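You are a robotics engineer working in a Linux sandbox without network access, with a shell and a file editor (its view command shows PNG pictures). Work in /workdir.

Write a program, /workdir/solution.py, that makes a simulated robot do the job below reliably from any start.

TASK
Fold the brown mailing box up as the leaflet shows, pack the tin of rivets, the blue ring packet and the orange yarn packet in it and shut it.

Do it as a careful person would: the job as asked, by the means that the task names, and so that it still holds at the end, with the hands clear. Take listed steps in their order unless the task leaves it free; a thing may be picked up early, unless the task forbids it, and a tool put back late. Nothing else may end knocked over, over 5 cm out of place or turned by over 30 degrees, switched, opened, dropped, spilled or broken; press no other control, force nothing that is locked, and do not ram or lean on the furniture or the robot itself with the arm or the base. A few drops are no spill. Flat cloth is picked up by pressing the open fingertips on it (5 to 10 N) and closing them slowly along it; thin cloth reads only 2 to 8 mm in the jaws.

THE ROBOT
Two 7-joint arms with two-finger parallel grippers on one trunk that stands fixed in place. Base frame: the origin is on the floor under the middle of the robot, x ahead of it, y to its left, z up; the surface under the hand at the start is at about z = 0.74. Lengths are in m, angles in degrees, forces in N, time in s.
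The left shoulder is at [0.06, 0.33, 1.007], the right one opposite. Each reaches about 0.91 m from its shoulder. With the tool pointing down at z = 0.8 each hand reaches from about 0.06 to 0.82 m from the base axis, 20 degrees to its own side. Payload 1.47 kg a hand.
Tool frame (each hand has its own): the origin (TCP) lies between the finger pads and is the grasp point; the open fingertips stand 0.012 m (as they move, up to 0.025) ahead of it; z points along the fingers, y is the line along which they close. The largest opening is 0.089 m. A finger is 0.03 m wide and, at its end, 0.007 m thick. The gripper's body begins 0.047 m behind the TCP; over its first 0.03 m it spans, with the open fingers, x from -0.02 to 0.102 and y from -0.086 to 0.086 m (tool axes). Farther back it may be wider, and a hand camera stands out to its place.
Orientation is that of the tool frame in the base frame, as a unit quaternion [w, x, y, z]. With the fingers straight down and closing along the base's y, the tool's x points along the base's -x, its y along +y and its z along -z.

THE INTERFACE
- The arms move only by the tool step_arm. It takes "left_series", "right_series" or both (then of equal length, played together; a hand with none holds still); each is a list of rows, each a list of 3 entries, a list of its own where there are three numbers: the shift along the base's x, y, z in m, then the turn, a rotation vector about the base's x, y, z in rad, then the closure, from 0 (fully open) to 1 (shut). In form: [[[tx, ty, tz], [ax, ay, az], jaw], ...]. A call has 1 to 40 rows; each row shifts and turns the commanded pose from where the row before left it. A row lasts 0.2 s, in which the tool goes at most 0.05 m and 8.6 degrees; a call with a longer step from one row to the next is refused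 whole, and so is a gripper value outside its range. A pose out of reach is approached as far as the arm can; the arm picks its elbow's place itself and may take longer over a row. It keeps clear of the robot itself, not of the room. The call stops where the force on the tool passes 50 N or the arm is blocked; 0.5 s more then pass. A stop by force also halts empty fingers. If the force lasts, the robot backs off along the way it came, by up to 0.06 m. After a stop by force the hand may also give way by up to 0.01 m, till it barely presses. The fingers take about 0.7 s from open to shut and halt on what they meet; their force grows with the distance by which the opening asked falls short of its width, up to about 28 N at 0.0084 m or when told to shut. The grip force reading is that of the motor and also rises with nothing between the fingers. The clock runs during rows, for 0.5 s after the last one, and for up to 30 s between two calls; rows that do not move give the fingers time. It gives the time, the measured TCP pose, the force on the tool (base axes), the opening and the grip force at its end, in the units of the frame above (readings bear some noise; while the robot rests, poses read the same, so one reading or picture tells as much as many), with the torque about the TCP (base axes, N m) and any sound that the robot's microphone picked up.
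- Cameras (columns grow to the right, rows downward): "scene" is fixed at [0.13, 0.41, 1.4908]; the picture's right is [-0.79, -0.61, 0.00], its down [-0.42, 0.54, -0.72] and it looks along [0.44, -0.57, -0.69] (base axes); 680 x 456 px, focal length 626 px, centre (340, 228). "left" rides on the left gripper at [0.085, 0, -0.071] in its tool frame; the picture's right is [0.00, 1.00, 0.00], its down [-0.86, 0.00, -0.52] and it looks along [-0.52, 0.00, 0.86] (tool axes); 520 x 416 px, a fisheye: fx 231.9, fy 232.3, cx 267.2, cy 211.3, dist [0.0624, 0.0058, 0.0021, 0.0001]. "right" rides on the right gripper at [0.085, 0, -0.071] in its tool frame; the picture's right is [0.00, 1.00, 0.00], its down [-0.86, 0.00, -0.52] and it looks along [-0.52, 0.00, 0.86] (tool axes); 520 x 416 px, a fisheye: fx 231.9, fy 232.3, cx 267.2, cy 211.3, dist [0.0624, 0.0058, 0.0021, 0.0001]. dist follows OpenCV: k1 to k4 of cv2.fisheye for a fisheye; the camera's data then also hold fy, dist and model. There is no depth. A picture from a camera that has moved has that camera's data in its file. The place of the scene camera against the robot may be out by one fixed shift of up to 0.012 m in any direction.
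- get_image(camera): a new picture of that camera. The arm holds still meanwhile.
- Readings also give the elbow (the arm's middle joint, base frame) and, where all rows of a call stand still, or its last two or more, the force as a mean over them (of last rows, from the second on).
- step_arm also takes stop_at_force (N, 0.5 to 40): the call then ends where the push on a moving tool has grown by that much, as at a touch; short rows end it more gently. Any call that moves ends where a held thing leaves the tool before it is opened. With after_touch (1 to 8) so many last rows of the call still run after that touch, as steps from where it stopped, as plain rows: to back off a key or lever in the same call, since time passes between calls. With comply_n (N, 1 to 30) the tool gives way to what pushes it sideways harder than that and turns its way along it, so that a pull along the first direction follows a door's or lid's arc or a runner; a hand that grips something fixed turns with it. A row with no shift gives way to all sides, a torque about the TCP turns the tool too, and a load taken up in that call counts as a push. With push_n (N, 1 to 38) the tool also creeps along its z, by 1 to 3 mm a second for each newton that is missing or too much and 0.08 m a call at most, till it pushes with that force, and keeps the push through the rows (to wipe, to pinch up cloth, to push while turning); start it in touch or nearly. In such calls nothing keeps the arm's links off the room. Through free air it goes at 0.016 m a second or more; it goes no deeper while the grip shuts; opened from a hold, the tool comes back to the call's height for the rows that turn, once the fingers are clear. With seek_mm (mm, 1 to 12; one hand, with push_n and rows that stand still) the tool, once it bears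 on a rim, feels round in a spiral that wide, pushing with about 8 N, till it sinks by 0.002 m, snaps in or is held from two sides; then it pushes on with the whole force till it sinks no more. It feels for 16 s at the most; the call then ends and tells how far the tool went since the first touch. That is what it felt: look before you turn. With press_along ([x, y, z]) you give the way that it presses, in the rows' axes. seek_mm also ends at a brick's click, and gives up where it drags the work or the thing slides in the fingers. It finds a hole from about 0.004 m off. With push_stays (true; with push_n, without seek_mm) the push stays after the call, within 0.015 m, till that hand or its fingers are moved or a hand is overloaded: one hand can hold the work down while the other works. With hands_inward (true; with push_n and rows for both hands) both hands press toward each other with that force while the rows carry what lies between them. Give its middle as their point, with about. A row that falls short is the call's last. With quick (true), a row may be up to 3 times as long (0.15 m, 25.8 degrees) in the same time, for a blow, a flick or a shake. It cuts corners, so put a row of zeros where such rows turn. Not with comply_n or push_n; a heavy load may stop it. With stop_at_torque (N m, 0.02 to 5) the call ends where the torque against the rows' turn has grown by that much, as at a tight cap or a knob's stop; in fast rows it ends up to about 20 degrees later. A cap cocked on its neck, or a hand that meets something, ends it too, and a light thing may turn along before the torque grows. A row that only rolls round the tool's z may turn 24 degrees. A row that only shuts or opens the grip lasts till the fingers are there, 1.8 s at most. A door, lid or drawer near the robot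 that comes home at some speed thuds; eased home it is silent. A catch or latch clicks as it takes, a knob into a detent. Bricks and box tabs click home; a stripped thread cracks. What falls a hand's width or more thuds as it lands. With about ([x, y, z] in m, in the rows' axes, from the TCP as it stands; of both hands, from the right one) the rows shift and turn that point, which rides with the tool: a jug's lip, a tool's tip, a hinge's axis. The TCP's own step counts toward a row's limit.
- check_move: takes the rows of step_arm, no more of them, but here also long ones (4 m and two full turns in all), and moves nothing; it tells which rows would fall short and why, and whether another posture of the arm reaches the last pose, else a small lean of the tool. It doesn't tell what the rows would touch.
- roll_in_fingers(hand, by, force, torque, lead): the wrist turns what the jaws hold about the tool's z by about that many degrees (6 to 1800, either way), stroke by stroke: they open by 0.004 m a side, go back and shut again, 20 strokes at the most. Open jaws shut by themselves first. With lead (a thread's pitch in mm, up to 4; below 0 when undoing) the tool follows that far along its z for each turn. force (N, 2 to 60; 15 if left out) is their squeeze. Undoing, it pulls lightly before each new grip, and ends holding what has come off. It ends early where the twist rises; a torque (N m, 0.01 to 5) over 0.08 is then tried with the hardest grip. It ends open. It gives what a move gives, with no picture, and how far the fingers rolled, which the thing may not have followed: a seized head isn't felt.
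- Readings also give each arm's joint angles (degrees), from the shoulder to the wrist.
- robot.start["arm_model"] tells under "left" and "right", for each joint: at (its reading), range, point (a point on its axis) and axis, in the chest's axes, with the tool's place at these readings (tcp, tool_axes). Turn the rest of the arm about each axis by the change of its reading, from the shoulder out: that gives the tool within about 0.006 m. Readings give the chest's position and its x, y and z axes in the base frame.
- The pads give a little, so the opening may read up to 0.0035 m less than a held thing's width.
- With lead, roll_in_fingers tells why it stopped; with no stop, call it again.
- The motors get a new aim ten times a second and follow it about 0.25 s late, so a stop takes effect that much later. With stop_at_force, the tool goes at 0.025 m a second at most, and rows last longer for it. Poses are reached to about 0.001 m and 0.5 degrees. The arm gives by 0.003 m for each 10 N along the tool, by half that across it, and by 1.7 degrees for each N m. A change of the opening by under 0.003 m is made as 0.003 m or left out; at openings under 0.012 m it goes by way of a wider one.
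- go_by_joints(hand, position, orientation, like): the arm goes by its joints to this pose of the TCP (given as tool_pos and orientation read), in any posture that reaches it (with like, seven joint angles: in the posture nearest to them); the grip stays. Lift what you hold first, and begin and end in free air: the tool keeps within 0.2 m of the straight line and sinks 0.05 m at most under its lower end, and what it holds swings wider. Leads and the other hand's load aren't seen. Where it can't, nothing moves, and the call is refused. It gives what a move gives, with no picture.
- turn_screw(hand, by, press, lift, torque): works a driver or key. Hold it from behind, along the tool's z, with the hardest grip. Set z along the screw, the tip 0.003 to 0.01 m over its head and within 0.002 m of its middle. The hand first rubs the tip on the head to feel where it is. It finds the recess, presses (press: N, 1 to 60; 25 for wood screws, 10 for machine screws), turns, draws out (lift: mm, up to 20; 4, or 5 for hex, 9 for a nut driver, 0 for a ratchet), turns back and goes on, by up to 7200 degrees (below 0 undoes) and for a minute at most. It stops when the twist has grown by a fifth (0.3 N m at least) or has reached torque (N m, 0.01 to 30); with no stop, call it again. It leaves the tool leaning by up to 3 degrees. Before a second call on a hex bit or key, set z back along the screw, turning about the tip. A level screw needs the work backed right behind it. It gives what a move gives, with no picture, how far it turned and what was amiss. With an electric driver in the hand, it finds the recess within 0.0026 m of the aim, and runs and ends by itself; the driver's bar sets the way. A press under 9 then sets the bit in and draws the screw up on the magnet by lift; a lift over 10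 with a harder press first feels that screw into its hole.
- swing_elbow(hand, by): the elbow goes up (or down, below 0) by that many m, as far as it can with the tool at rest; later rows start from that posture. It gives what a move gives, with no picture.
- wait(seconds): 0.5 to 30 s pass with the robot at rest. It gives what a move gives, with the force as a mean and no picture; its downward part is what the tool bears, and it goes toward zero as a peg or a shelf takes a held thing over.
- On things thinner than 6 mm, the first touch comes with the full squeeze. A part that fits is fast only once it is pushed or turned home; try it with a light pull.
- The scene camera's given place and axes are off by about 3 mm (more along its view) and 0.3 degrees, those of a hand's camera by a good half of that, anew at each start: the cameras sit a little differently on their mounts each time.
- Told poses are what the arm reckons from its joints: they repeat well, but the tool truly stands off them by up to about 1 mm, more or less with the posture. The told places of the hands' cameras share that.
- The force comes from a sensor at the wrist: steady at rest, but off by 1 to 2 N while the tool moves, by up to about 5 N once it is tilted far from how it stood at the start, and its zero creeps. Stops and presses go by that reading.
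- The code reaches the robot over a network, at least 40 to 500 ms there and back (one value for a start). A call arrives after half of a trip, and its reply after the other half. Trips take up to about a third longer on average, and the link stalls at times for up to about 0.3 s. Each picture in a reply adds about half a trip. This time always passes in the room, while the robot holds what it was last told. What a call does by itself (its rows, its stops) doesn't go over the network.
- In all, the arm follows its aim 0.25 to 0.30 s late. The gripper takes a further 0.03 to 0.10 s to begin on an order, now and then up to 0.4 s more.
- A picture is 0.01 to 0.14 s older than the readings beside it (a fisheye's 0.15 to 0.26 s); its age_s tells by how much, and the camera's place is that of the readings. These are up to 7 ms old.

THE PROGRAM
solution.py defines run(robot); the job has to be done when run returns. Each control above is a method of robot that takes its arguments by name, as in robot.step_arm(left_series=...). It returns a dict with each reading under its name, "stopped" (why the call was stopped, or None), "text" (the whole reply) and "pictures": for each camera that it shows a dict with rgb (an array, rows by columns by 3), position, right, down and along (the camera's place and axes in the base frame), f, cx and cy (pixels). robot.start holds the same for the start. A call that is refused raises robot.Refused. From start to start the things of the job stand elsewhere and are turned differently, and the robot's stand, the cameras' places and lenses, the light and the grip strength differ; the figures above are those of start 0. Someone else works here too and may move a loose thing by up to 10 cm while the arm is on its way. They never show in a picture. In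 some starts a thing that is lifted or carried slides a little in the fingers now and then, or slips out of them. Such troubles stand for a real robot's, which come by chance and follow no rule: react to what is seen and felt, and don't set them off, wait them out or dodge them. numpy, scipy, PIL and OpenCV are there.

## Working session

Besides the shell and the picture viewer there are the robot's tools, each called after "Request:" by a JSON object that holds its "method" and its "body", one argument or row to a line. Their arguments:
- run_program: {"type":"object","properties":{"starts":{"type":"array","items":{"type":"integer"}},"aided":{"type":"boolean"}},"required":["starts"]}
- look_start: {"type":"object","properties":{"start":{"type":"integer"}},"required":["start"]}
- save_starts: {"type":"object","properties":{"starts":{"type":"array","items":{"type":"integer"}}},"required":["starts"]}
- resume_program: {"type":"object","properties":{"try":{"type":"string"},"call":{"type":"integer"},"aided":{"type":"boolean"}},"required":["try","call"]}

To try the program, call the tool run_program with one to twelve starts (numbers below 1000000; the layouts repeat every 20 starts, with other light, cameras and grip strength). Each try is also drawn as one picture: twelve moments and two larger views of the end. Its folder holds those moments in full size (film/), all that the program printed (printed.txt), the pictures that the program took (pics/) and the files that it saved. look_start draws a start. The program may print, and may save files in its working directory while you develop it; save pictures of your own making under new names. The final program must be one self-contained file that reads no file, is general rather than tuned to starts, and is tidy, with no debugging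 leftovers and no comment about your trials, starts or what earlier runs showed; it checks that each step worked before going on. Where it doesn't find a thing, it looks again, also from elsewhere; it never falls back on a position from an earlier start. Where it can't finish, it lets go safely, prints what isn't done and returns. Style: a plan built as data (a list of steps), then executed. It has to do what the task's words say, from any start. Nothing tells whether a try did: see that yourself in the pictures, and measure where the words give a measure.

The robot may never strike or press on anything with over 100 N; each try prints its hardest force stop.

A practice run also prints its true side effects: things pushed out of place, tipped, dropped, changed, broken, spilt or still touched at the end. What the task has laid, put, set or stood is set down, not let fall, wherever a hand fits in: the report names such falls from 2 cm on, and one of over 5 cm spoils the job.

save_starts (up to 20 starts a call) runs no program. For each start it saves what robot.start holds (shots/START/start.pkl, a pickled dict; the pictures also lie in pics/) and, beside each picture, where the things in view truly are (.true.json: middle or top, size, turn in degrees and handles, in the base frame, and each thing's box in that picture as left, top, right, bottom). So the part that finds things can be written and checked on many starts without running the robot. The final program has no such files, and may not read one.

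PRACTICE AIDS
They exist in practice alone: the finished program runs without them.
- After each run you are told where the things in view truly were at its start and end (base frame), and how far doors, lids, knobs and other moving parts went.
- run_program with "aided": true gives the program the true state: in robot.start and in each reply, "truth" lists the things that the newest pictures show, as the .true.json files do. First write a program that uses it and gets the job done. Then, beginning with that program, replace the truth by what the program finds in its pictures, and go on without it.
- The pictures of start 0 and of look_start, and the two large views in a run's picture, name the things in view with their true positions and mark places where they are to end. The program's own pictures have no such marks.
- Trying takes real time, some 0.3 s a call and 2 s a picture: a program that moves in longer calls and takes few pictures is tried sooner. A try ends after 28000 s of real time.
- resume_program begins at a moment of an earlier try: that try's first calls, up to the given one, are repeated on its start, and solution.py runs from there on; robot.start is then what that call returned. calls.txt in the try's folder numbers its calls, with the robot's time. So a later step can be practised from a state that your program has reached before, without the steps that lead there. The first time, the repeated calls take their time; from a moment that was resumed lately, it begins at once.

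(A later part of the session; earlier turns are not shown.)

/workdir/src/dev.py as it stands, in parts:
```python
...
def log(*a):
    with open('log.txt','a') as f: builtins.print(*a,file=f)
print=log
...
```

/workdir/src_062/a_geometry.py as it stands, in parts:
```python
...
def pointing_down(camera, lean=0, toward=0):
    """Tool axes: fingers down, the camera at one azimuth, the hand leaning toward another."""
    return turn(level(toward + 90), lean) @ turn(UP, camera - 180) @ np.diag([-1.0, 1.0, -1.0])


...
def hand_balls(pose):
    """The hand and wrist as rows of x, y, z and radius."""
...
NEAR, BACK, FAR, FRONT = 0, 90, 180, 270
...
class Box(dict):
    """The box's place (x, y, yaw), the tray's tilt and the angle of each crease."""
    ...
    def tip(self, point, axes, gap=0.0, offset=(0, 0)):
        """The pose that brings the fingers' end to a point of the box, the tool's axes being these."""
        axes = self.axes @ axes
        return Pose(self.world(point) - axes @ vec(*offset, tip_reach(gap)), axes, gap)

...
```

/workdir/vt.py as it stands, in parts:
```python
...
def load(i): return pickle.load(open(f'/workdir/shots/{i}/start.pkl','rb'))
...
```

View /workdir/v/a.png

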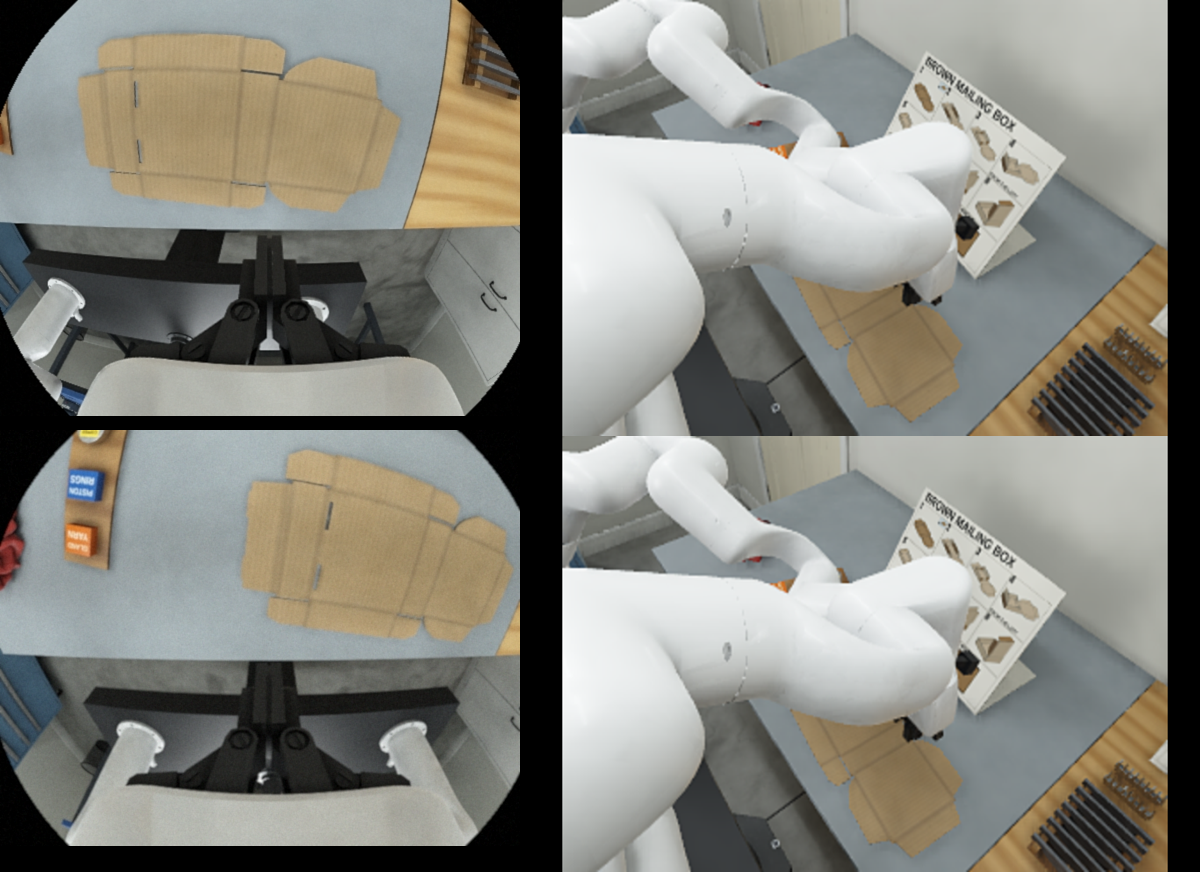

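```bash
cd /workdir && cat > t22.py <<'E'
import re,glob,sys,numpy as np,collections
a,b=297.7,351.2
m=lambda j:a+b-np.sqrt(a*a+b*b+2*a*b*np.cos(np.radians(max(j,23)-23)))
R=collections.defaultdict(list)
for pre in sys.argv[1:]:
  for f in glob.glob('runs/%s_*/log.txt'%pre):
    for l in open(f):
        x=re.match(r'(\d+) .*@\d+ t\d+ \[(.*?)\].* cl(-?\d+) F(\d+)/(\d+) j4 (-?\d+)/(-?\d+) j5 (\d+)/(\d+) j6 (-?\d+)/(-?\d+) j7 (\d+)/(\d+)',l)
        if x: R[int(x[1])].append((f[5:-8].replace('_start','.'),x[2],*map(int,x.groups()[2:])))
for k in sorted(R):
    v=R[k]; L=sorted(v,key=lambda r:r[5])[:4]; r=min(v,key=lambda r:r[6])
    print('%2d'%k,'L',' '.join('%s:%.0f'%(l[0][4:],m(l[5])) for l in L),'| R %s:%.0f'%(r[0][4:],m(r[6])),'| cl',min(x[2] for x in v),'F',max(x[3] for x in v),max(x[4] for x in v),'j5',max(x[7] for x in v),max(x[8] for x in v),'j6',min(x[9] for x in v),min(x[10] for x in v),'j7',max(x[11] for x in v),max(x[12] for x in v))
E
python t22.py 060 063; python - <<'E'
import pickle,numpy as np
np.set_printoptions(suppress=True,precision=4)
m=pickle.load(open('/workdir/shots/0/start.pkl','rb'))['arm_model']['left']; print(np.array(m['point']),m['range'])
E
awk '/^11 /{p=1;next} /^12 /{exit} p' runs/063_start44/log.txt | sed -e 's/\.\([] ]\)/\1/g' -e 's/  */ /g' -e 's/\[ /[/g' -e 's/ \]/]/g' -e 's/ns=[0-9.]* //' | cut -c1-150 | sed -n 4,22p
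```

```text
 0 L 39:213 29:217 27:217 31:217 | R 49:110 | cl 144 F 1 1 j5 30 46 j6 62 62 j7 170 176
 1 L 84:22 64:22 57:23 24:25 | R 24:63 | cl 64 F 8 13 j5 31 10 j6 26 22 j7 58 35
 2 L 84:39 64:41 24:43 44:43 | R 24:173 | cl 113 F 1 1 j5 22 8 j6 66 64 j7 139 104
 3 L 84:41 24:43 64:43 44:45 | R 24:173 | cl 20 F 29 22 j5 32 53 j6 12 -2 j7 135 160
 4 L 84:41 24:45 64:45 44:47 | R 20:7 | cl 24 F 31 16 j5 31 17 j6 12 38 j7 136 112
 5 L 24:45 84:49 64:49 44:53 | R 20:78 | cl 53 F 19 1 j5 30 16 j6 14 26 j7 135 117
 6 L 20:11 84:22 64:23 24:30 | R 20:177 | cl 66 F 2 22 j5 30 56 j6 14 26 j7 153 94
 7 L 84:32 24:33 64:35 44:37 | R 20:177 | cl 8 F 17 31 j5 58 58 j6 13 26 j7 54 94
 8 L 24:32 84:32 44:33 64:35 | R 44:165 | cl 86 F 5 8 j5 30 13 j6 28 31 j7 52 12
 9 L 84:25 20:27 57:27 33:28 | R 20:169 | cl 14 F 6 29 j5 29 68 j6 19 17 j7 137 113
10 L 33:41 57:43 25:49 24:49 | R 20:177 | cl 72 F 7 11 j5 25 19 j6 28 24 j7 50 33
11 L 84:3 64:6 44:7 24:9 | R 20:189 | cl 67 F 15 23 j5 38 52 j6 18 31 j7 148 89
12 L 84:0 64:0 24:0 44:0 | R 20:189 | cl 13 F 28 18 j5 15 86 j6 29 -5 j7 146 142
13 L 64:1 24:4 44:5 57:6 | R 64:47 | cl 18 F 29 17 j5 16 39 j6 30 35 j7 146 117
14 L 24:10 44:11 64:12 20:17 | R 64:151 | cl 19 F 30 17 j5 15 64 j6 28 27 j7 148 53
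15 L 64:65 24:68 44:70 20:86 | R 20:189 | cl 146 F 4 2 j5 15 42 j6 30 60 j7 139 42
16 L 64:10 24:15 20:19 44:19 | R 20:189 | cl 94 F 3 2 j5 15 41 j6 22 60 j7 120 42
17 L 64:43 24:45 44:49 20:68 | R 20:189 | cl 96 F 2 2 j5 20 41 j6 24 60 j7 128 41
18 L 39:19 64:49 24:53 44:53 | R 20:192 | cl 136 F 2 2 j5 17 41 j6 24 60 j7 150 40
19 L 24:113 64:113 44:116 20:130 | R 44:154 | cl 96 F 4 9 j5 52 39 j6 15 32 j7 109 132
[[0.06   0.33   0.    ]
 [0.06   0.33   0.    ]
 [0.1036 0.4909 0.2409]
 [0.1502 0.4676 0.2481]
 [0.4343 0.2643 0.2131]
 [0.4343 0.2643 0.2131]
 [0.4901 0.2123 0.1163]] [[-175.0, 175.0], [-116.0, 118.0], [-175.0, 175.0], [-3.0, 181.0], [-175.0, 175.0], [-95.0, 178.0], [-175.0, 175.0]]
 @266 l[-2 168 7] g0 F[0.2 -0.3 0.5] err[0 0.7] 0.0 tilt=40.0
 @267 l[-2 168 7] g0 F[1.2 -1.9 3.8] err[-1 0.7] -0.2 tilt=40.0
 @268 l[-2 168 7] g0 F[1.4 -2.5 8.7] err[-1 0.7] -0.2 tilt=40.0
 @269 l[-2 168 7] g0 F[2.8 -3 13.9] err[-1 0.7] -0.2 tilt=40.0
 @270 l[-2 168 7] g0 F[2.9 -3.5 17.4] err[-1 0.7] -0.2 tilt=40.0
 @271 l[-2 168 7] g0 F[3 -2 19.9] err[-1 0.7] -0.2 tilt=40.0
 @272 l[-2 168 7] g0 F[2.8 -1.1 19.6] r[86 202 64] g62 F[-0.1 -0.6 -0.1] err[-1 0.7] -0.2 tilt=40.0
 @273 l[-2 168 7] g0 F[2.4 -1.4 19.4] r[86 202 11] g62 F[-0.2 -0.2 -0.2] err[-1 0.7] -0.2 tilt=40.0
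 @274 l[-2 168 7] g0 F[2 -0.9 19.2] r[76 202 3] g64 F[7.5 0.4 7.4] err[-1 0.7] -0.2 tilt=40.0
 @275 l[-2 168 7] g0 F[-3.8 1.7 18.8] r[76 202 3] g64 F[7.6 0.2 7.4] err[-1 0.7] -0.2 tilt=40.0
 @276 l[-2 168 7] g0 F[-4.3 -1 21.1] r[76 202 3] g64 F[11.5 -0.7 0] err[-1 0.7] -0.2 tilt=40.0
 @277 l[-2 168 7] g0 F[-9.5 1.9 20] r[75 202 6] g65 F[14.5 0.4 -0.5] err[-1 0.7] -0.2 nw=5.1 tilt=40.0
 @278 l[-2 168 7] g0 F[-9.8 0.9 22.1] r[74 202 13] g65 F[14.5 0.5 -0.8] err[-1 0.7] -0.2 nw=16.7 tilt=40.0
 @279 l[-2 168 7] g0 F[-9.2 0.6 23.1] r[70 202 20] g65 F[15.7 0.2 2.7] err[-1 0.7] 0.0 nw=28.2 tilt=40.0
 @280 l[-2 168 7] g0 F[-9.9 -0.3 24.2] r[66 202 27] g65 F[13.9 0.3 5.6] err[-1 0.7] 0.0 nw=41.8 tilt=40.0
 @281 l[-2 168 7] g0 F[-11.2 0.2 24.9] r[62 202 31] g65 F[13.1 -1.7 7] err[0 0.7] 0.0 nw=50.3 tilt=40.0
 @282 l[-2 168 7] g0 F[-4.9 -2.9 25.6] r[86 201 22] g62 F[0.1 0.1 -0.1] err[0 0.7] 0.0 nw=22.1 tilt=40.0
 @283 l[-2 168 7] g0 F[-4.8 -2.9 25.7] r[72 226 13] g63 F[4.8 -0.5 1.2] err[0 0.7] 0.0 nw=21.9 tilt=40.0
 @284 l[-2 168 7] g0 F[-4.8 -2.8 25.8] r[14 226 19] g63 F[4.2 -0.2 2.9] err[0.1 1.7] 0.2 nw=160.4 tilt=40.0
```

```bash
cd /workdir && cat > t23.py <<'E'
exec(open('/workdir/src/a_geometry.py').read())
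box=Box(x=500,y=-100,yaw=180)
def cl(l,r):
    A,B=hand_balls(l),hand_balls(r); D=np.linalg.norm(A[:,None,:3]-B[None,:,:3],axis=2)-A[:,3][:,None]-B[:,3][None]
    i,j=np.unravel_index(D.argmin(),D.shape); return '%3.0f(z%3.0f)'%(D.min(),A[i,2])
for spot,lean,la in (((0,168),17,202),((-10,168),17,202),((-20,168),17,202),((0,163),17,202),((0,168),17,207),((-10,168),17,206)):
    l=box.tip((*spot,3),pointing_down(FRONT,lean,FRONT))
    print(spot,lean,la,[cl(l,box.tip((x,la,z),pointing_down(BACK,5,NEAR),65)) for x,z in ((86,64),(76,3),(70,20),(62,31),(52,38),(42,40))],[cl(l,box.tip((x,226,z),pointing_down(BACK,12,NEAR),63)) for x,z in ((40,35),(14,19))])
E
python t23.py
```

```text
(0, 168) 17 202 [' 23(z 95)', ' 14(z 95)', ' 14(z 95)', ' 13(z122)', ' 12(z122)', ' 11(z151)'] [' 35(z122)', ' 30(z122)']
(-10, 168) 17 202 [' 28(z 95)', ' 19(z 95)', ' 18(z 95)', ' 17(z122)', ' 14(z122)', ' 12(z122)'] [' 37(z122)', ' 30(z122)']
(-20, 168) 17 202 [' 33(z122)', ' 23(z 95)', ' 23(z 95)', ' 21(z122)', ' 17(z122)', ' 14(z122)'] [' 39(z122)', ' 31(z122)']
(0, 163) 17 202 [' 28(z 95)', ' 19(z 95)', ' 19(z 95)', ' 18(z122)', ' 17(z122)', ' 16(z151)'] [' 40(z122)', ' 35(z122)']
(0, 168) 17 207 [' 28(z 95)', ' 19(z 95)', ' 19(z 95)', ' 18(z122)', ' 17(z122)', ' 16(z151)'] [' 35(z122)', ' 30(z122)']
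(-10, 168) 17 206 [' 31(z 95)', ' 22(z 95)', ' 22(z 95)', ' 20(z122)', ' 18(z122)', ' 16(z122)'] [' 37(z122)', ' 30(z122)']
```

```bash
cd /workdir && ls && wc -l src/*.py && cat build.sh
```

```text
build.sh
dev.py
dry.py
e1.py
e_skills_g.bak
ed.py
geo.py
last.sh
lib.py
lk.py
logs.sh
mk.sh
pics
runs
shots
show.py
sol_062.py
solution.py
src
src_060
src_062
st1.py
st2.py
st3.py
st4.py
start0
sum.sh
survey.py
t1.py
t10.py
t11.py
t12.py
t13.py
t14.py
t15.py
t16.py
t17.py
t18.py
t19.sh
t2.py
t20.py
t21.py
t22.py
t23.py
t3.py
t4.py
t5.py
t6.py
t7.py
t8.py
t9.py
t9.sh
t9b.sh
tools_m.py
tr.sh
v
vt.py
  186 src/a_geometry.py
  248 src/b_vision.py
  177 src/c_hands.py
   70 src/d_job.py
  118 src/dev.py
  438 src/e_skills.py
   71 src/f_plan.py
 1308 total
#!/bin/sh
# build.sh            -> final;  build.sh 'RESUME=None;LAST=99;TRACE=();TRIES=3' -> dev
cd /workdir; cat src/a_*.py src/b_*.py src/c_*.py src/d_*.py src/e_*.py src/f_*.py > solution.py
if [ -n "$1" ]; then cat src/dev.py >> solution.py; echo "RESUME=None;LAST=99;TRACE=()" >> solution.py; echo "$1" >> solution.py; fi
python -c "exec(open('solution.py').read())"
```

```bash
cd /workdir && cat src/e_skills.py
```

```text
# ---------------------------------------------------------------- working the card

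SOFT, FIRM = vec(0.7, 0.7, 0.5), vec(0.35, 0.35, 0.3)
HOLD, PUSH = 26, 15
HOLDING = {"left": pointing_down(FRONT, 22, FRONT), "right": pointing_down(BACK, 22, BACK)}


def spoke(way, angle):
    """The unit vector along a panel that lay this way and is folded up by this angle."""
    return level(way) * np.cos(np.radians(angle)) + UP * np.sin(np.radians(angle))


def survey(job):
    """Bring the arms into a good posture, and find the blank and the table's edge."""
    hands = job.hands
    for hand, spot in zip(HANDS, VIEWPOINTS[0]):
        hands.go(hand, hands.aim[hand]._replace(place=vec(400, 1.2 * spot[1], 350), gap=0.0))
    for hand in HANDS:
        hands.jump(hand, hands.aim[hand]._replace(axes=pointing_down(0)))
    job.find(())
    job.edge = table_edge(job.shots, job.box["x"] - 60)


def calibrate(job):
    """Learn how the cameras sit on the hands, by seeing the flat blank from several sides."""
    box, views = job.box, []
    for camera in (FRONT, FAR, BACK):
        job.look_over_box(camera)
        views.append(job.shots)
        if not job.settle(box, ()) or np.linalg.norm(job.box.origin - box.origin) > 15:
            raise Setback("the blank has moved")
    for hand, error in mounting_errors(job.box, dict(zip(HANDS, zip(*views)))).items():
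        job.hands.mounting[hand] += error
    job.look()


def touch_card(hands, hand, pose):
    """Lower the shut fingertips toward a pose on the table till they touch the card that lies there."""
    hands.go(hand, moved(pose, 60 * UP), still=2)
    hands.tare(hand)
    if not hands.go(hand, moved(pose, -6 * UP), touch=3) or hands.pose(hand).place[2] > pose.place[2] + 18:
        raise Setback("the card is not where it was seen")


def hold(hands, hand, pose, force):
    """Hold the box down, building the force up bit by bit so that it doesn't slide."""
    touch_card(hands, hand, pose)
    for share in (0.45, 0.8, 1, 1, 1):
        hands.go(hand, hands.bearing(hand, share * force * UP, FIRM), step=3)


def roomy_place(job, inset, margin, y):
    """The box set square near the table's edge, at this y or as far left as the things on the table allow."""
    goal = job.box.but({"x": max(job.edge + inset, 420), "y": 0, "yaw": 180})
    items = filter(None, (sight(item, job.shots, job.middle, 420) for item in ITEMS))
    things = np.vstack([clutter(job.box, job.shots, job.edge) - (0, margin), *(seen.place[:2] - (0, 75) for seen in items)])
    for slab in goal.slabs():
        abreast = things[(things[:, 0] > slab[:, 0].min() - 30) & (things[:, 0] < slab[:, 0].max() + 30)]
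        y = min([y, *(abreast[:, 1] - slab[:, 1].max())])
    return goal.but({"y": y})


def drag(job, goal):
    """Drag the box toward a place with one hand pressed on the floor and one on the lid, if both reach."""
    hands, box = job.hands, job.box
    spots = {"left": vec(0, -15, 0), "right": vec(0, 193, 0)}
    shift, twist = goal.origin - box.origin, wrap(goal["yaw"] - box["yaw"])
    if hands.arms["left"].span(box.world(spots["left"]))[0] > 800:
        spots, twist = {"right": vec(0, 15, 0)}, 0
    share = min(1, 150 / max(np.linalg.norm(goal.world(spot) - box.world(spot)) for spot in spots.values()))
    stages = [box.moved(part * shift, part * twist) for part in np.linspace(0, share, 5)]
    ways = {}
    for hand, spot in spots.items():
        # The fingertips slide ahead of the card by nearly a third of its way.
        slip = 0.3 * (stages[-1].world(spot) - box.world(spot)) @ stages[2].axes
        axes = stages[2].axes.T @ hands.arms[hand].reaching([stage.world(spot) for stage in stages])
        ways[hand] = [stage.tip(spot + part * slip, axes) for stage, part in zip(stages, np.linspace(-0.5, 0.5, 5))]
    hands.above(**{hand: way[0] for hand, way in ways.items()})
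    for hand, way in ways.items():
        touch_card(hands, hand, way[0])
    pressed = {hand: hands.aim[hand].place - 2.5 * UP - way[0].place for hand, way in ways.items()}
    job.box = stages[-1]
    hands.move(step=5, swing=2, **{hand: [moved(pose, pressed[hand]) for pose in way] for hand, way in ways.items()})


def slide(job, inset, margin, y):
    """Bring the box to where both hands can work on it; it goes left last, past what lies there."""
    goal = roomy_place(job, inset, margin, y)
    for _ in range(10):
        across, along, _ = np.abs(goal.origin - job.box.origin)
        twist = abs(wrap(goal["yaw"] - job.box["yaw"]))
        if max(across, along) < 12 and twist < 4:
            return
        waypoint = goal.but({"y": min(max(job.box["y"], -270), goal["y"])})
        with suppress(Setback):
            drag(job, goal if across < 40 and twist < 12 else waypoint)
        job.look()
    raise Setback("the box would not slide to its place")


def bring_near(job, spot, reach, y):
    """Slide the box left if a spot of it is too far from the left shoulder."""
    if job.hands.arms["left"].span(job.box.world((*spot, 0)))[0] > reach:
        slide(job, 115, 18, y)


def lift_edge(job, hand, camera, hinge, way, length, angles):
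    """Raise a flat panel a little by the friction of a finger's pad on its edge, while the other hand holds."""
    hands, holder, heading = job.hands, OTHER[hand], way + job.box["yaw"]

    def at(reach, height):
        return job.box.pad(hinge + level(way) * reach + UP * height, pointing_down(camera, 5, way), 62, way)

    hands.go(hand, at(length + 7, 60))
    hands.ease(hand, at(length + 7, 8))
    hands.go(hand, at(length + 7, -1), at(length - 6, -1), step=7)
    hands.go(holder, hands.bearing(holder, HOLD * UP - 0.6 * PUSH * level(heading), FIRM), step=3)
    for angle in angles:
        height = hands.pose(hand).place[2] - at(0, 0.8).place[2]
        step = length * (spoke(heading, angle) - spoke(heading, np.degrees(np.arcsin(np.clip(height / length, 0, 1)))))
        force = spoke(heading, angle) * PUSH - spoke(heading, angle + 90) * min(220, 15 * angle) / length
        counter = HOLD * UP - 0.75 * (force - force[2] * UP)
        hands.move(step=4, **{hand: [hands.bearing(hand, force, SOFT, step)],
                              holder: [hands.bearing(holder, counter, FIRM)]})
        if hands.force(hand) @ spoke(heading, angle) < 0.35 * PUSH:
            raise Setback("the panel's edge slipped off the finger")
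    hands.move(step=6, **{hand: [at(length + 8, 8 + height / 2)], holder: [hands.bearing(holder, 20 * UP, FIRM)]})


def push_over(job, hand, camera, hinge, way, length, over, pause, gap):
    """Get a fingertip under a panel that is a little raised, and bend it well past where it is to stay."""
    hands, box = job.hands, job.box

    def at(reach, height, lean=17):
        return box.pad(hinge + level(way) * reach + UP * height, pointing_down(camera, lean, way), gap, way)

    def behind(angle):
        point = spoke(0, angle) * (length - 10) + spoke(0, angle - 90) * CARD / 2
        return at(point[0], point[2] + CARD / 2, np.interp(angle, (50, 110), (17, 12)))

    if hands.aim[hand].place[2] > 100:
        hands.go(hand, at(length + 8, 60))
        hands.ease(hand, at(length + 8, 5))
    hands.go(hand, at(length + 8, 5), at(length - 10, 5), step=10)
    hands.go(hand, *map(behind, np.linspace(15, over, 9)), step=7)
    hands.wait(pause)
    hands.go(hand, *map(behind, np.linspace(over, 45, 5)), step=12)
    hands.go(hand, at(length + 8, 110))


def fold_up(job, panel, spot, lean, camera, lift_at, push_at, over, pause, gap=62):
    """Fold up a panel of the floor or the lid with the right hand, while the left holds at a spot."""
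    _, way, offset, outline = PANELS[panel]
    length = max(np.array(outline) @ level(way)[:2]) - offset
    hinge = [level(way) * offset + np.abs(level(way + 90)) * along for along in (lift_at, push_at)]
    hands, holding = job.hands, job.box.tip((*spot, 0), pointing_down(FRONT, lean, FRONT))
    beside = job.box.pad(hinge[0] + level(way) * (length + 8), pointing_down(camera, 5, way), 62, way)
    hands.above(left=holding, right=beside)
    hold(hands, "left", holding, HOLD)
    if job.box[panel] < 13:
        lift_edge(job, "right", camera, hinge[0], way, length, (1, 6, 13, 22, 32, 42))
    push_over(job, "right", camera, hinge[1], way, length, over, pause, gap)


def fold_ears(job, end, over, pause):
    """Bend in the two ears at the front or the back end, while the other hand holds the floor."""
    hands, box = job.hands, job.box
    hand, spot, name = ("left", (0, 25), "front") if end == FRONT else ("right", (0, -18), "back")
    lean = np.clip((hands.arms[hand].span(box.world(110 * level(end)))[0] - 560) / 4, 0, 28)
    holder, axes = OTHER[hand], pointing_down(end, lean, end)
    finger = np.array([(x, y, z) for z, width, depth in ((0, 16, 6), (-7, 9, 12), (-22, 9, 12), (-22, 16, 6))
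                       for x in (-width, width) for y in (-depth, depth)]) @ axes.T

    def behind(side, angle, height=18):
        """The pose at which the fingers just touch the ear of this side, bent by this angle."""
        way = PANELS[side][1]
        up, inward = spoke(way, box[side]), spoke(way, box[side] + 90)
        along, ahead = (turn(np.cross(level(end), inward), angle) @ v for v in (level(end), inward))
        point = level(way) * 76.5 + level(end) * 73.5 + UP * CARD / 2 + 20 * up + 36 * along
        point -= ahead * ((finger @ ahead).max() + CARD / 2)
        return box.tip((*point[:2], max(point[2], height + lean / 6)), axes)

    hands.above(**{hand: behind("far side", -14), holder: box.tip((*spot, 0), HOLDING[holder])})
    hold(hands, holder, box.tip((*spot, 0), HOLDING[holder]), 20)
    for side in ("far side", "near side"):
        hands.go(hand, behind(side, -14, 80), behind(side, -14, 58))
        hands.ease(hand, behind(side, -14))
        hands.go(hand, *(behind(side, angle) for angle in np.linspace(0, over, 12)), step=12, still=1)
        hands.wait(pause)
        hands.go(hand, *(behind(side, angle) for angle in np.linspace(over, 62, 5)), behind(side, 62, 80), step=20)


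def raise_front(job):
    """Swing the whole front up by its far edge, which creases the front wall and the wall top."""
    hands, box = job.hands, job.box

    def at(y, z, lean=10):
        return box.pad((0, y, z), pointing_down(FAR, lean, FRONT), 62, FRONT)

    hands.above(left=at(-178, 0), right=box.tip((0, 25, 0), HOLDING["right"]))
    hold(hands, "right", box.tip((0, 25, 0), HOLDING["right"]), HOLD)
    if 2 * box["front wall"] + box["wall top"] < 13:
        lift_edge(job, "left", FAR, vec(0, -124.5, 0), FRONT, 46.5, (1, 6, 13, 22, 32, 42, 52))
    else:
        hands.go("left", at(-180, 60, 20))
    hands.go("left", at(-180, 5, 20), at(-158, 5, 25), at(-150, 18, 30), step=10)
    hands.go("left", at(-141, 42, 28), at(-121, 64, 18), at(-89.5, 75), at(-70, 76), at(-56, 74), step=7)
    hands.wait(4)
    hands.go("left", at(-90, 82), at(-120, 78), at(-165, 70), at(-165, 120), step=15)


def roll_wall(job):
    """Roll the front over the ears, pinch it till the tabs are at their slots, and press them home."""
    hands, box = job.hands, job.box

    def hook(y, z):
        return box.tip((0, y, z), pointing_down(FRONT, 12, FRONT))

    def claw(y, z, lean, gap):
        return box.pad((-42, y, z), pointing_down(FAR, lean, FRONT), gap, FRONT)

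    def on_ears(z):
        return box.tip((0, 75, z), pointing_down(BACK), WIDEST)

    def on_top(y, z):
        return box.tip((57, y, z), pointing_down(BACK, 25, 80))

    def pinch(*gaps):
        for gap in gaps:
            hands.go("left", hands.aim["left"]._replace(gap=gap), still=4)

    # Pressing on the back ears keeps both sides upright.
    hands.above(left=hook(-165, 0), right=on_ears(0))
    hands.move(left=[hook(-165, 110)], right=[on_ears(70)])
    hands.ease("right", on_ears(58))
    hands.go("right", on_ears(46), on_ears(26), step=3, still=2)
    if hands.force("right")[2] < 4:
        raise Setback("the back ears are not under the fingers")
    for _ in range(3):
        hands.go("right", hands.bearing("right", 19 * UP, FIRM * UP), step=3)

    hands.go("left", hook(-165, 50))
    hands.go("left", hook(-138, 58), hook(-110, 68), hook(-80, 66), hook(-58, 57), hook(-42, 47), hook(-25, 43),
             hook(-21, 36), hook(-25, 28), hook(-32, 20), hook(-39, 15), step=6, still=1)
    job.box = box.but({"wall top": 38, "inner wall": 58})
    hands.wait(4)
    hands.go("left", hook(-28, 26), hook(-22, 40), hook(-30, 58), hook(-55, 76), hook(-75, 90), hook(-110, 110), step=10)
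    hands.go("left", claw(-122, 95, 25, 86), claw(-122, 34, 25, 86))
    for stage in ((-100, 37, 25, 78), (-80, 38, 25, 62), (-79.5, 34, 20, 50), (-79.5, 24, 15, 46),
                  (-79.5, 16, 10, 37), (-79.5, 11, 5, 26), (-79, 9, 0, 18), (-78.5, 9, 0, 10)):
        hands.go("left", claw(*stage), step=6, swing=3, still=2)
    hands.heard = ""
    pinch(0.0)
    if not 6 < hands.pose("left").gap < 12:
        raise Setback("the inner wall did not come up to the slots")

    # The tabs sink only once the sides are free and the pinch is slack.
    hands.go("right", on_ears(100), on_top(-20, 104), step=25)
    pinch(10.5)
    hold(hands, "right", on_top(-68, 44), 18)
    pinch(0.0, 10.5)
    for force in (26, 30, 30, 30):
        hands.go("right", hands.bearing("right", force * UP, FIRM), step=3)
    pinch(80.0)
    hands.go("right", on_top(-45, 100), step=20)
    if "click" not in hands.heard:
        raise Setback("the tabs did not click into their slots")


def crease_back_wall(job):
    """Hold the lid flat and tip the tray up on end, which creases the back wall."""
    hands, box = job.hands, job.box

    def at(y, tilt):
        return box.heel(tipped((0, y, 22), tilt), pointing_down(FRONT, np.interp(tilt, (40, 92), (20, 5)), FRONT))

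    hands.above(left=at(-88, 0), right=box.tip((0, 150, 0), HOLDING["right"]))
    hold(hands, "right", box.tip((0, 150, 0), HOLDING["right"]), 22)
    hands.go("left", raised(at(-88, 0), 90))
    hands.ease("left", at(-88, 0))
    hands.go("left", at(-68, 0), step=10, still=1)
    hands.go("left", *(at(-68 - tilt / 45, tilt) for tilt in (10, 25, 40, 55, 70, 82, 92)), step=10)
    hands.wait(8)
    hands.go("left", *(at(-70, tilt) for tilt in (80, 65, 50, 40)), at(-110, 40), step=20)


def lower_tray(job):
    """Press the tipped tray down, so that the lid rises instead."""
    hands, box = job.hands, job.box

    def at(z, tilt):
        return box.tip(tipped((0, -73, z), tilt), pointing_down(FRONT, 10, FRONT))

    hands.above(left=at(75, box["tilt"]), right=box.tip((0, 260, 0), pointing_down(FAR)))
    hands.go("left", at(75, box["tilt"]), *(at(47, tilt) for tilt in np.linspace(box["tilt"], 0, 5)), step=15, still=1)


def on_lid(angle, along):
    """A point on the lid's outer face; the back wall and then the lid take the angle between them."""
    wall = min(angle, 90)
    return vec(0, 76.5, CARD / 2) + 45.5 * spoke(BACK, wall) + along * spoke(BACK, angle) + spoke(BACK, angle - 90) * CARD / 2


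def shut_lid(job):
    """Swing the lid over with the right hand, while the left tucks its flap in behind the front wall."""
    hands, box = job.hands, job.box
    start = min(box["back wall"], 55)

    def pushing(angle, along, lean):
        axes = pointing_down(BACK, lean, BACK)
        if angle < 90 - lean:
            return box.heel(on_lid(angle, 142) + axes[:, 2] * (142 - along), axes)
        return box.heel(on_lid(angle, along), axes)

    def front(y, z):
        return box.heel((0, y, z), pointing_down(FRONT, 25, FRONT))

    def tucking(angle, bend, along):
        hinge = on_lid(angle, 142) + spoke(BACK, angle + 90) * CARD / 2
        return front(*(hinge + along * spoke(BACK, angle + bend) + spoke(BACK, angle + bend - 90) * CARD / 2)[1:])

    behind = moved(pushing(start, 124, 20), box.axes @ vec(0, 30, 0))
    hands.above(left=front(-88, 0), right=behind)
    hands.go("left", front(-88, 60))
    hands.ease("left", front(-88, 25))
    hands.go("left", front(-78, 25))
    hands.ease("right", behind)
    stages = [(angle, 124, 20) for angle in np.linspace(start, 90, 5)]
    stages += [(105, 105, 20), (120, 85, 20), (130, 70, 20), (140, 58, 20), (150, 48, 15), (158, 45, 10)]
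    hands.go("right", *(pushing(*stage) for stage in stages), step=12, still=1)
    hands.go("left", front(-100, 30), front(-105, 72), tucking(158, 55, 26), tucking(158, 80, 25),
             tucking(158, 104, 24), step=12, still=1)
    for angle, tuck in ((163, tucking(163, 104, 22)), (168, tucking(168, 104, 22)), (172, front(-63.5, 55)),
                        (176, front(-66, 55))):
        hands.move(left=[tuck], right=[pushing(angle, 45, 5)], step=5, still=1)
    hands.go("left", front(-90, 65), front(-100, 100), front(-190, 110))
    hands.go("right", pushing(180, 45, 0), pushing(184, 45, 0), step=3, still=2)
    hands.go("right", pushing(168, 60, 0), pushing(174, 125, 0), step=15)
    hands.go("right", pushing(181, 125, 0), step=3, still=4)


# ---------------------------------------------------------------- packing

GRIP_HEIGHT, CARRY_HEIGHT, OVER_WALL = 8, 32, 61


def grip_on(job, item, seen, height):
    """The open hand's pose over an item: its fingers clear of the box's walls, its camera to the left of the leaflet."""
    liked = min(65, job.hands.arms["left"].span(seen.place)[1] + 105)

    def pose(quarters):
        closed = Box().tip(seen.place + height * UP, pointing_down(seen.yaw + 90 * quarters), min(item.size))
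        return closed._replace(gap=max(item.size) + 22.0)

    def cost(quarters):
        place, axes, gap = pose(quarters)
        corners = job.box.local(place + np.array([(x, y * (gap / 2 + 5), 0) for x in (-16, 0, 16) for y in (-1, 1)]) @ axes.T)
        room = np.abs(np.abs(corners[:, :2]).max(1) - 74).min()
        return abs(wrap(seen.yaw + 90 * quarters - liked)) + 20 * max(0, 13 - room)

    return pose(min(range(4), key=cost))


def check_grip(hands, item):
    if not min(item.size) - 7 < hands.pose("left").gap < max(item.size) + 3:
        raise Setback(f"the {item.name} is not between the fingers")


def pick_up(job, item, seen):
    """Come down on an item, looking again on the way, and grip it."""
    hands, height = job.hands, 130
    hands.above(left=grip_on(job, item, seen, height), right=job.box.tip((0, 250, 0), pointing_down(FAR)))
    for _ in range(6):
        hands.go("left", grip_on(job, item, seen, height), still=2)
        before, seen = seen, sight(item, [hands.shot("left")], seen.place, 140) or seen
        shift = np.linalg.norm(seen.place - before.place)
        if height < 130 and shift < 8:
            break
        height = 62 if shift < 30 else 130
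    hands.go("left", grip_on(job, item, seen, height), still=1)
    hands.ease("left", grip_on(job, item, seen, GRIP_HEIGHT))
    hands.go("left", hands.aim["left"]._replace(gap=0.0), still=4)
    check_grip(hands, item)
    job.picked_at = hands.aim["left"]


def set_down(job, pose):
    """Lower what the left hand holds till it rests, let go and rise."""
    hands, job.picked_at = job.hands, None
    hands.tare("left")
    hands.go("left", moved(pose, -5 * UP), touch=3)
    hands.go("left", hands.aim["left"]._replace(gap=hands.pose("left").gap + 11), still=3)
    hands.go("left", moved(hands.aim["left"], 90 * UP), step=20)


def lies_inside(box, item, seen):
    """Whether an item lies in the box, clear of where the wings and the flap come down."""
    x, y, _ = box.local(seen.place)
    return abs(x) < 70 - min(item.size) / 2 and min(item.size) / 2 - 62 < y < 60


def pack(job, item, spot, camera):
    """Carry an item low over the table and the front wall, and set it down at its spot in the box."""
    hands, box = job.hands, job.box
    seen = job.seek(item)
    if not lies_inside(box, item, seen):
        pick_up(job, item, seen)
        width = hands.pose("left").gap

        def at(y, height):
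            return box.tip((spot[0], y, height), pointing_down(camera), width)._replace(gap=0.0)

        if box.local(job.picked_at.place)[1] < -125:
            ways = [[moved(job.picked_at, (CARRY_HEIGHT - GRIP_HEIGHT) * UP), at(-135, CARRY_HEIGHT)], [at(-122, OVER_WALL)]]
        else:
            ways = [[moved(job.picked_at, (OVER_WALL - GRIP_HEIGHT) * UP)], []]
        ways[1] += [at(min(spot[1], -20), OVER_WALL), at(spot[1], CARRY_HEIGHT + 6)]
        for way in ways:
            hands.go("left", *way, step=20, still=2)
            check_grip(hands, item)
        set_down(job, at(spot[1], CARD + GRIP_HEIGHT - BOARD))
        job.look()
    if not lies_inside(job.box, item, job.seek(item)):
        raise Setback(f"the {item.name} does not lie in the box")


def let_go(job):
    """Put a held item back where it was taken from, and free the hands of anything else."""
    hands = job.hands
    if job.picked_at and hands.grips("left"):
        hands.go("left", raised(hands.aim["left"], 90), raised(job.picked_at, 90), still=1)
        set_down(job, job.picked_at)
    job.picked_at = None
    for hand in filter(hands.grips, HANDS):
        hands.go(hand, hands.aim[hand]._replace(gap=80.0), still=4)
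    hands.above()
```

```bash
cd /workdir && cat src/d_job.py src/f_plan.py
```

```text
# ---------------------------------------------------------------- what is known of the table

VIEWPOINTS = [((470, 220), (470, -220)), ((430, 100), (430, -400)), ((560, 320), (560, -100))]


def viewpoint(spot):
    return Box().tip((*spot, 290), pointing_down(0, 12, 180))


class Job:
    """The hands, the box as last seen, and the table."""

    def __init__(self, robot):
        self.hands = Hands(robot)
        self.box = Box()
        self.shots, self.edge, self.picked_at = [], None, None

    @property
    def middle(self):
        return vec(self.edge + 250, 50, 0)

    def look_from(self, left, right):
        self.hands.above(left=left, right=right)
        self.shots = [self.hands.shot(hand) for hand in HANDS]

    def look_over_box(self, camera=FAR, height=220):
        self.look_from(self.box.tip((10, -140, height), pointing_down(camera)),
                       self.box.tip((10, 120, height), pointing_down(camera)))

    def settle(self, box, creases):
        """Fit a guess at the box to the pictures. Tells whether the fit was good enough to keep."""
        charts = charts_round(box, self.shots, 80, 3.0)
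        box = fit(box, charts, (), 9)
        for name in creases:
            box = scan(box, charts, name)
        box = fit(box, charts, creases, 5)
        charts = charts_round(box, self.shots, 20, 1.2)
        box = fit(box, charts, creases, 2)
        if agreement(box, charts) > 0.8:
            self.box = box
        return self.box is box

    def find(self, creases):
        """Search the whole table for the box, from one viewpoint after another."""
        for spots in VIEWPOINTS:
            self.look_from(*map(viewpoint, spots))
            if self.settle(search(self.box, self.shots, range(0, 360, 5)), creases):
                return
        raise Setback("the box is not to be seen")

    def look(self, creases=()):
        """Measure the box's place and these creases."""
        for _ in range(2):
            self.look_over_box()
            if self.settle(self.box, creases):
                return
            if not self.settle(search(self.box, self.shots, self.box["yaw"] + np.arange(-40, 41, 5)), creases):
                self.find(creases)

    def seek(self, item):
        """Search the table for an item: in the newest pictures, and then from one viewpoint after another."""
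        for spots in (None, *VIEWPOINTS):
            if spots:
                self.look_from(*map(viewpoint, spots))
            seen = sight(item, self.shots, self.middle, 420)
            if seen:
                return seen
        raise Setback(f"the {item.name} is not to be seen")


# ---------------------------------------------------------------- the plan

# result gives for each crease the angle it should spring back to, and the least and the most that will do.
Step = namedtuple("Step", "name action settings result")
TRIES = 3

SIDE_FOLD = dict(spot=(0, -18), lean=22, camera=BACK, lift_at=12, push_at=35, over=133, pause=8)
WING_FOLD = dict(spot=(0, 168), lean=17, camera=BACK, lift_at=202, push_at=226, over=165, pause=8)
FLAP_FOLD = dict(spot=(24, 175), lean=17, camera=FAR, lift_at=-35, push_at=-35, over=120, pause=2, gap=34)
SQUARE = (90, 90, 90)

PLAN = [
    Step("find the blank", survey, {}, {}),
    Step("bring the blank within reach", slide, dict(inset=140, margin=35, y=-130), {}),
    Step("calibrate the cameras", calibrate, {}, {}),
    Step("fold up the near side", fold_up, dict(panel="near side", **SIDE_FOLD), {"near side": (75, 62, 100)}),
    Step("fold up the far side", fold_up, dict(panel="far side", **SIDE_FOLD), {"far side": (75, 62, 100)}),
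    Step("fold in the back ears", fold_ears, dict(end=BACK, over=155, pause=6),
         {"near back ear": (88, 50, 130), "far back ear": (88, 50, 130)}),
    Step("fold in the front ears", fold_ears, dict(end=FRONT, over=138, pause=4),
         {"near front ear": (79, 50, 130), "far front ear": (79, 50, 130)}),
    Step("fold up the front wall", raise_front, {}, {"front wall": (50, 25, 75), "wall top": (10, -20, 70)}),
    Step("bring the front within reach", bring_near, dict(spot=(-45, -73), reach=685, y=-130), {}),
    Step("roll the front over and lock its tabs", roll_wall, {},
         {"front wall": (90, 75, 125), "wall top": SQUARE, "inner wall": SQUARE, "near side": SQUARE,
          "far side": SQUARE, "near front ear": SQUARE, "far front ear": SQUARE}),
    Step("bring the lid within reach", bring_near, dict(spot=(0, 168), reach=735, y=-90), {}),
    Step("crease the back wall", crease_back_wall, {}, {"tilt": (40, 25, 60)}),
    Step("fold up the near wing", fold_up, dict(panel="near wing", **WING_FOLD), {"near wing": (95, 80, 125)}),
    Step("fold up the far wing", fold_up, dict(panel="far wing", **WING_FOLD), {"far wing": (95, 80, 125)}),
    Step("fold up the lid's flap", fold_up, dict(panel="flap", **FLAP_FOLD), {"flap": (65, 45, 100)}),
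    Step("set the tray down", lower_tray, {}, {"tilt": (0, -6, 6), "back wall": (41, 25, 70)}),
    Step("pack the tin of rivets", pack, dict(item=TIN, spot=(-33, 24), camera=FAR), {}),
    Step("pack the blue ring packet", pack, dict(item=BLUE, spot=(33, 22), camera=FAR), {}),
    Step("pack the orange yarn packet", pack, dict(item=ORANGE, spot=(-8, -31), camera=FRONT), {}),
    Step("shut the lid", shut_lid, {}, {"back wall": (90, 75, 105), "lid": (90, 72, 115), "flap": SQUARE}),
]


def carry_out(job, step):
    """Do a step and check what came of it, a few times if need be. Tells whether it is done."""
    measured = [name for name, (_, least, most) in step.result.items() if least < most]
    for attempt in range(TRIES):
        try:
            if attempt:
                let_go(job)
                job.look(measured)
            step.action(job, **step.settings)
            job.box = job.box.but({name: angles[0] for name, angles in step.result.items()})
            if measured:
                job.look(measured)
            for name in measured:
                if not step.result[name][1] <= job.box[name] <= step.result[name][2]:
                    raise Setback(f"the {name} stands at {job.box[name]:.0f} degrees")
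            return True
        except (Setback, job.hands.robot.Refused) as trouble:
            print(f"Could not {step.name}: {trouble}")
    return False


def run(robot):
    job = Job(robot)
    for number, step in enumerate(PLAN):
        if not carry_out(job, step):
            print("Not done:", "; ".join(rest.name for rest in PLAN[number:]))
            with suppress(Setback, robot.Refused):
                let_go(job)
            return
    print("The box is folded, packed and shut.")
```

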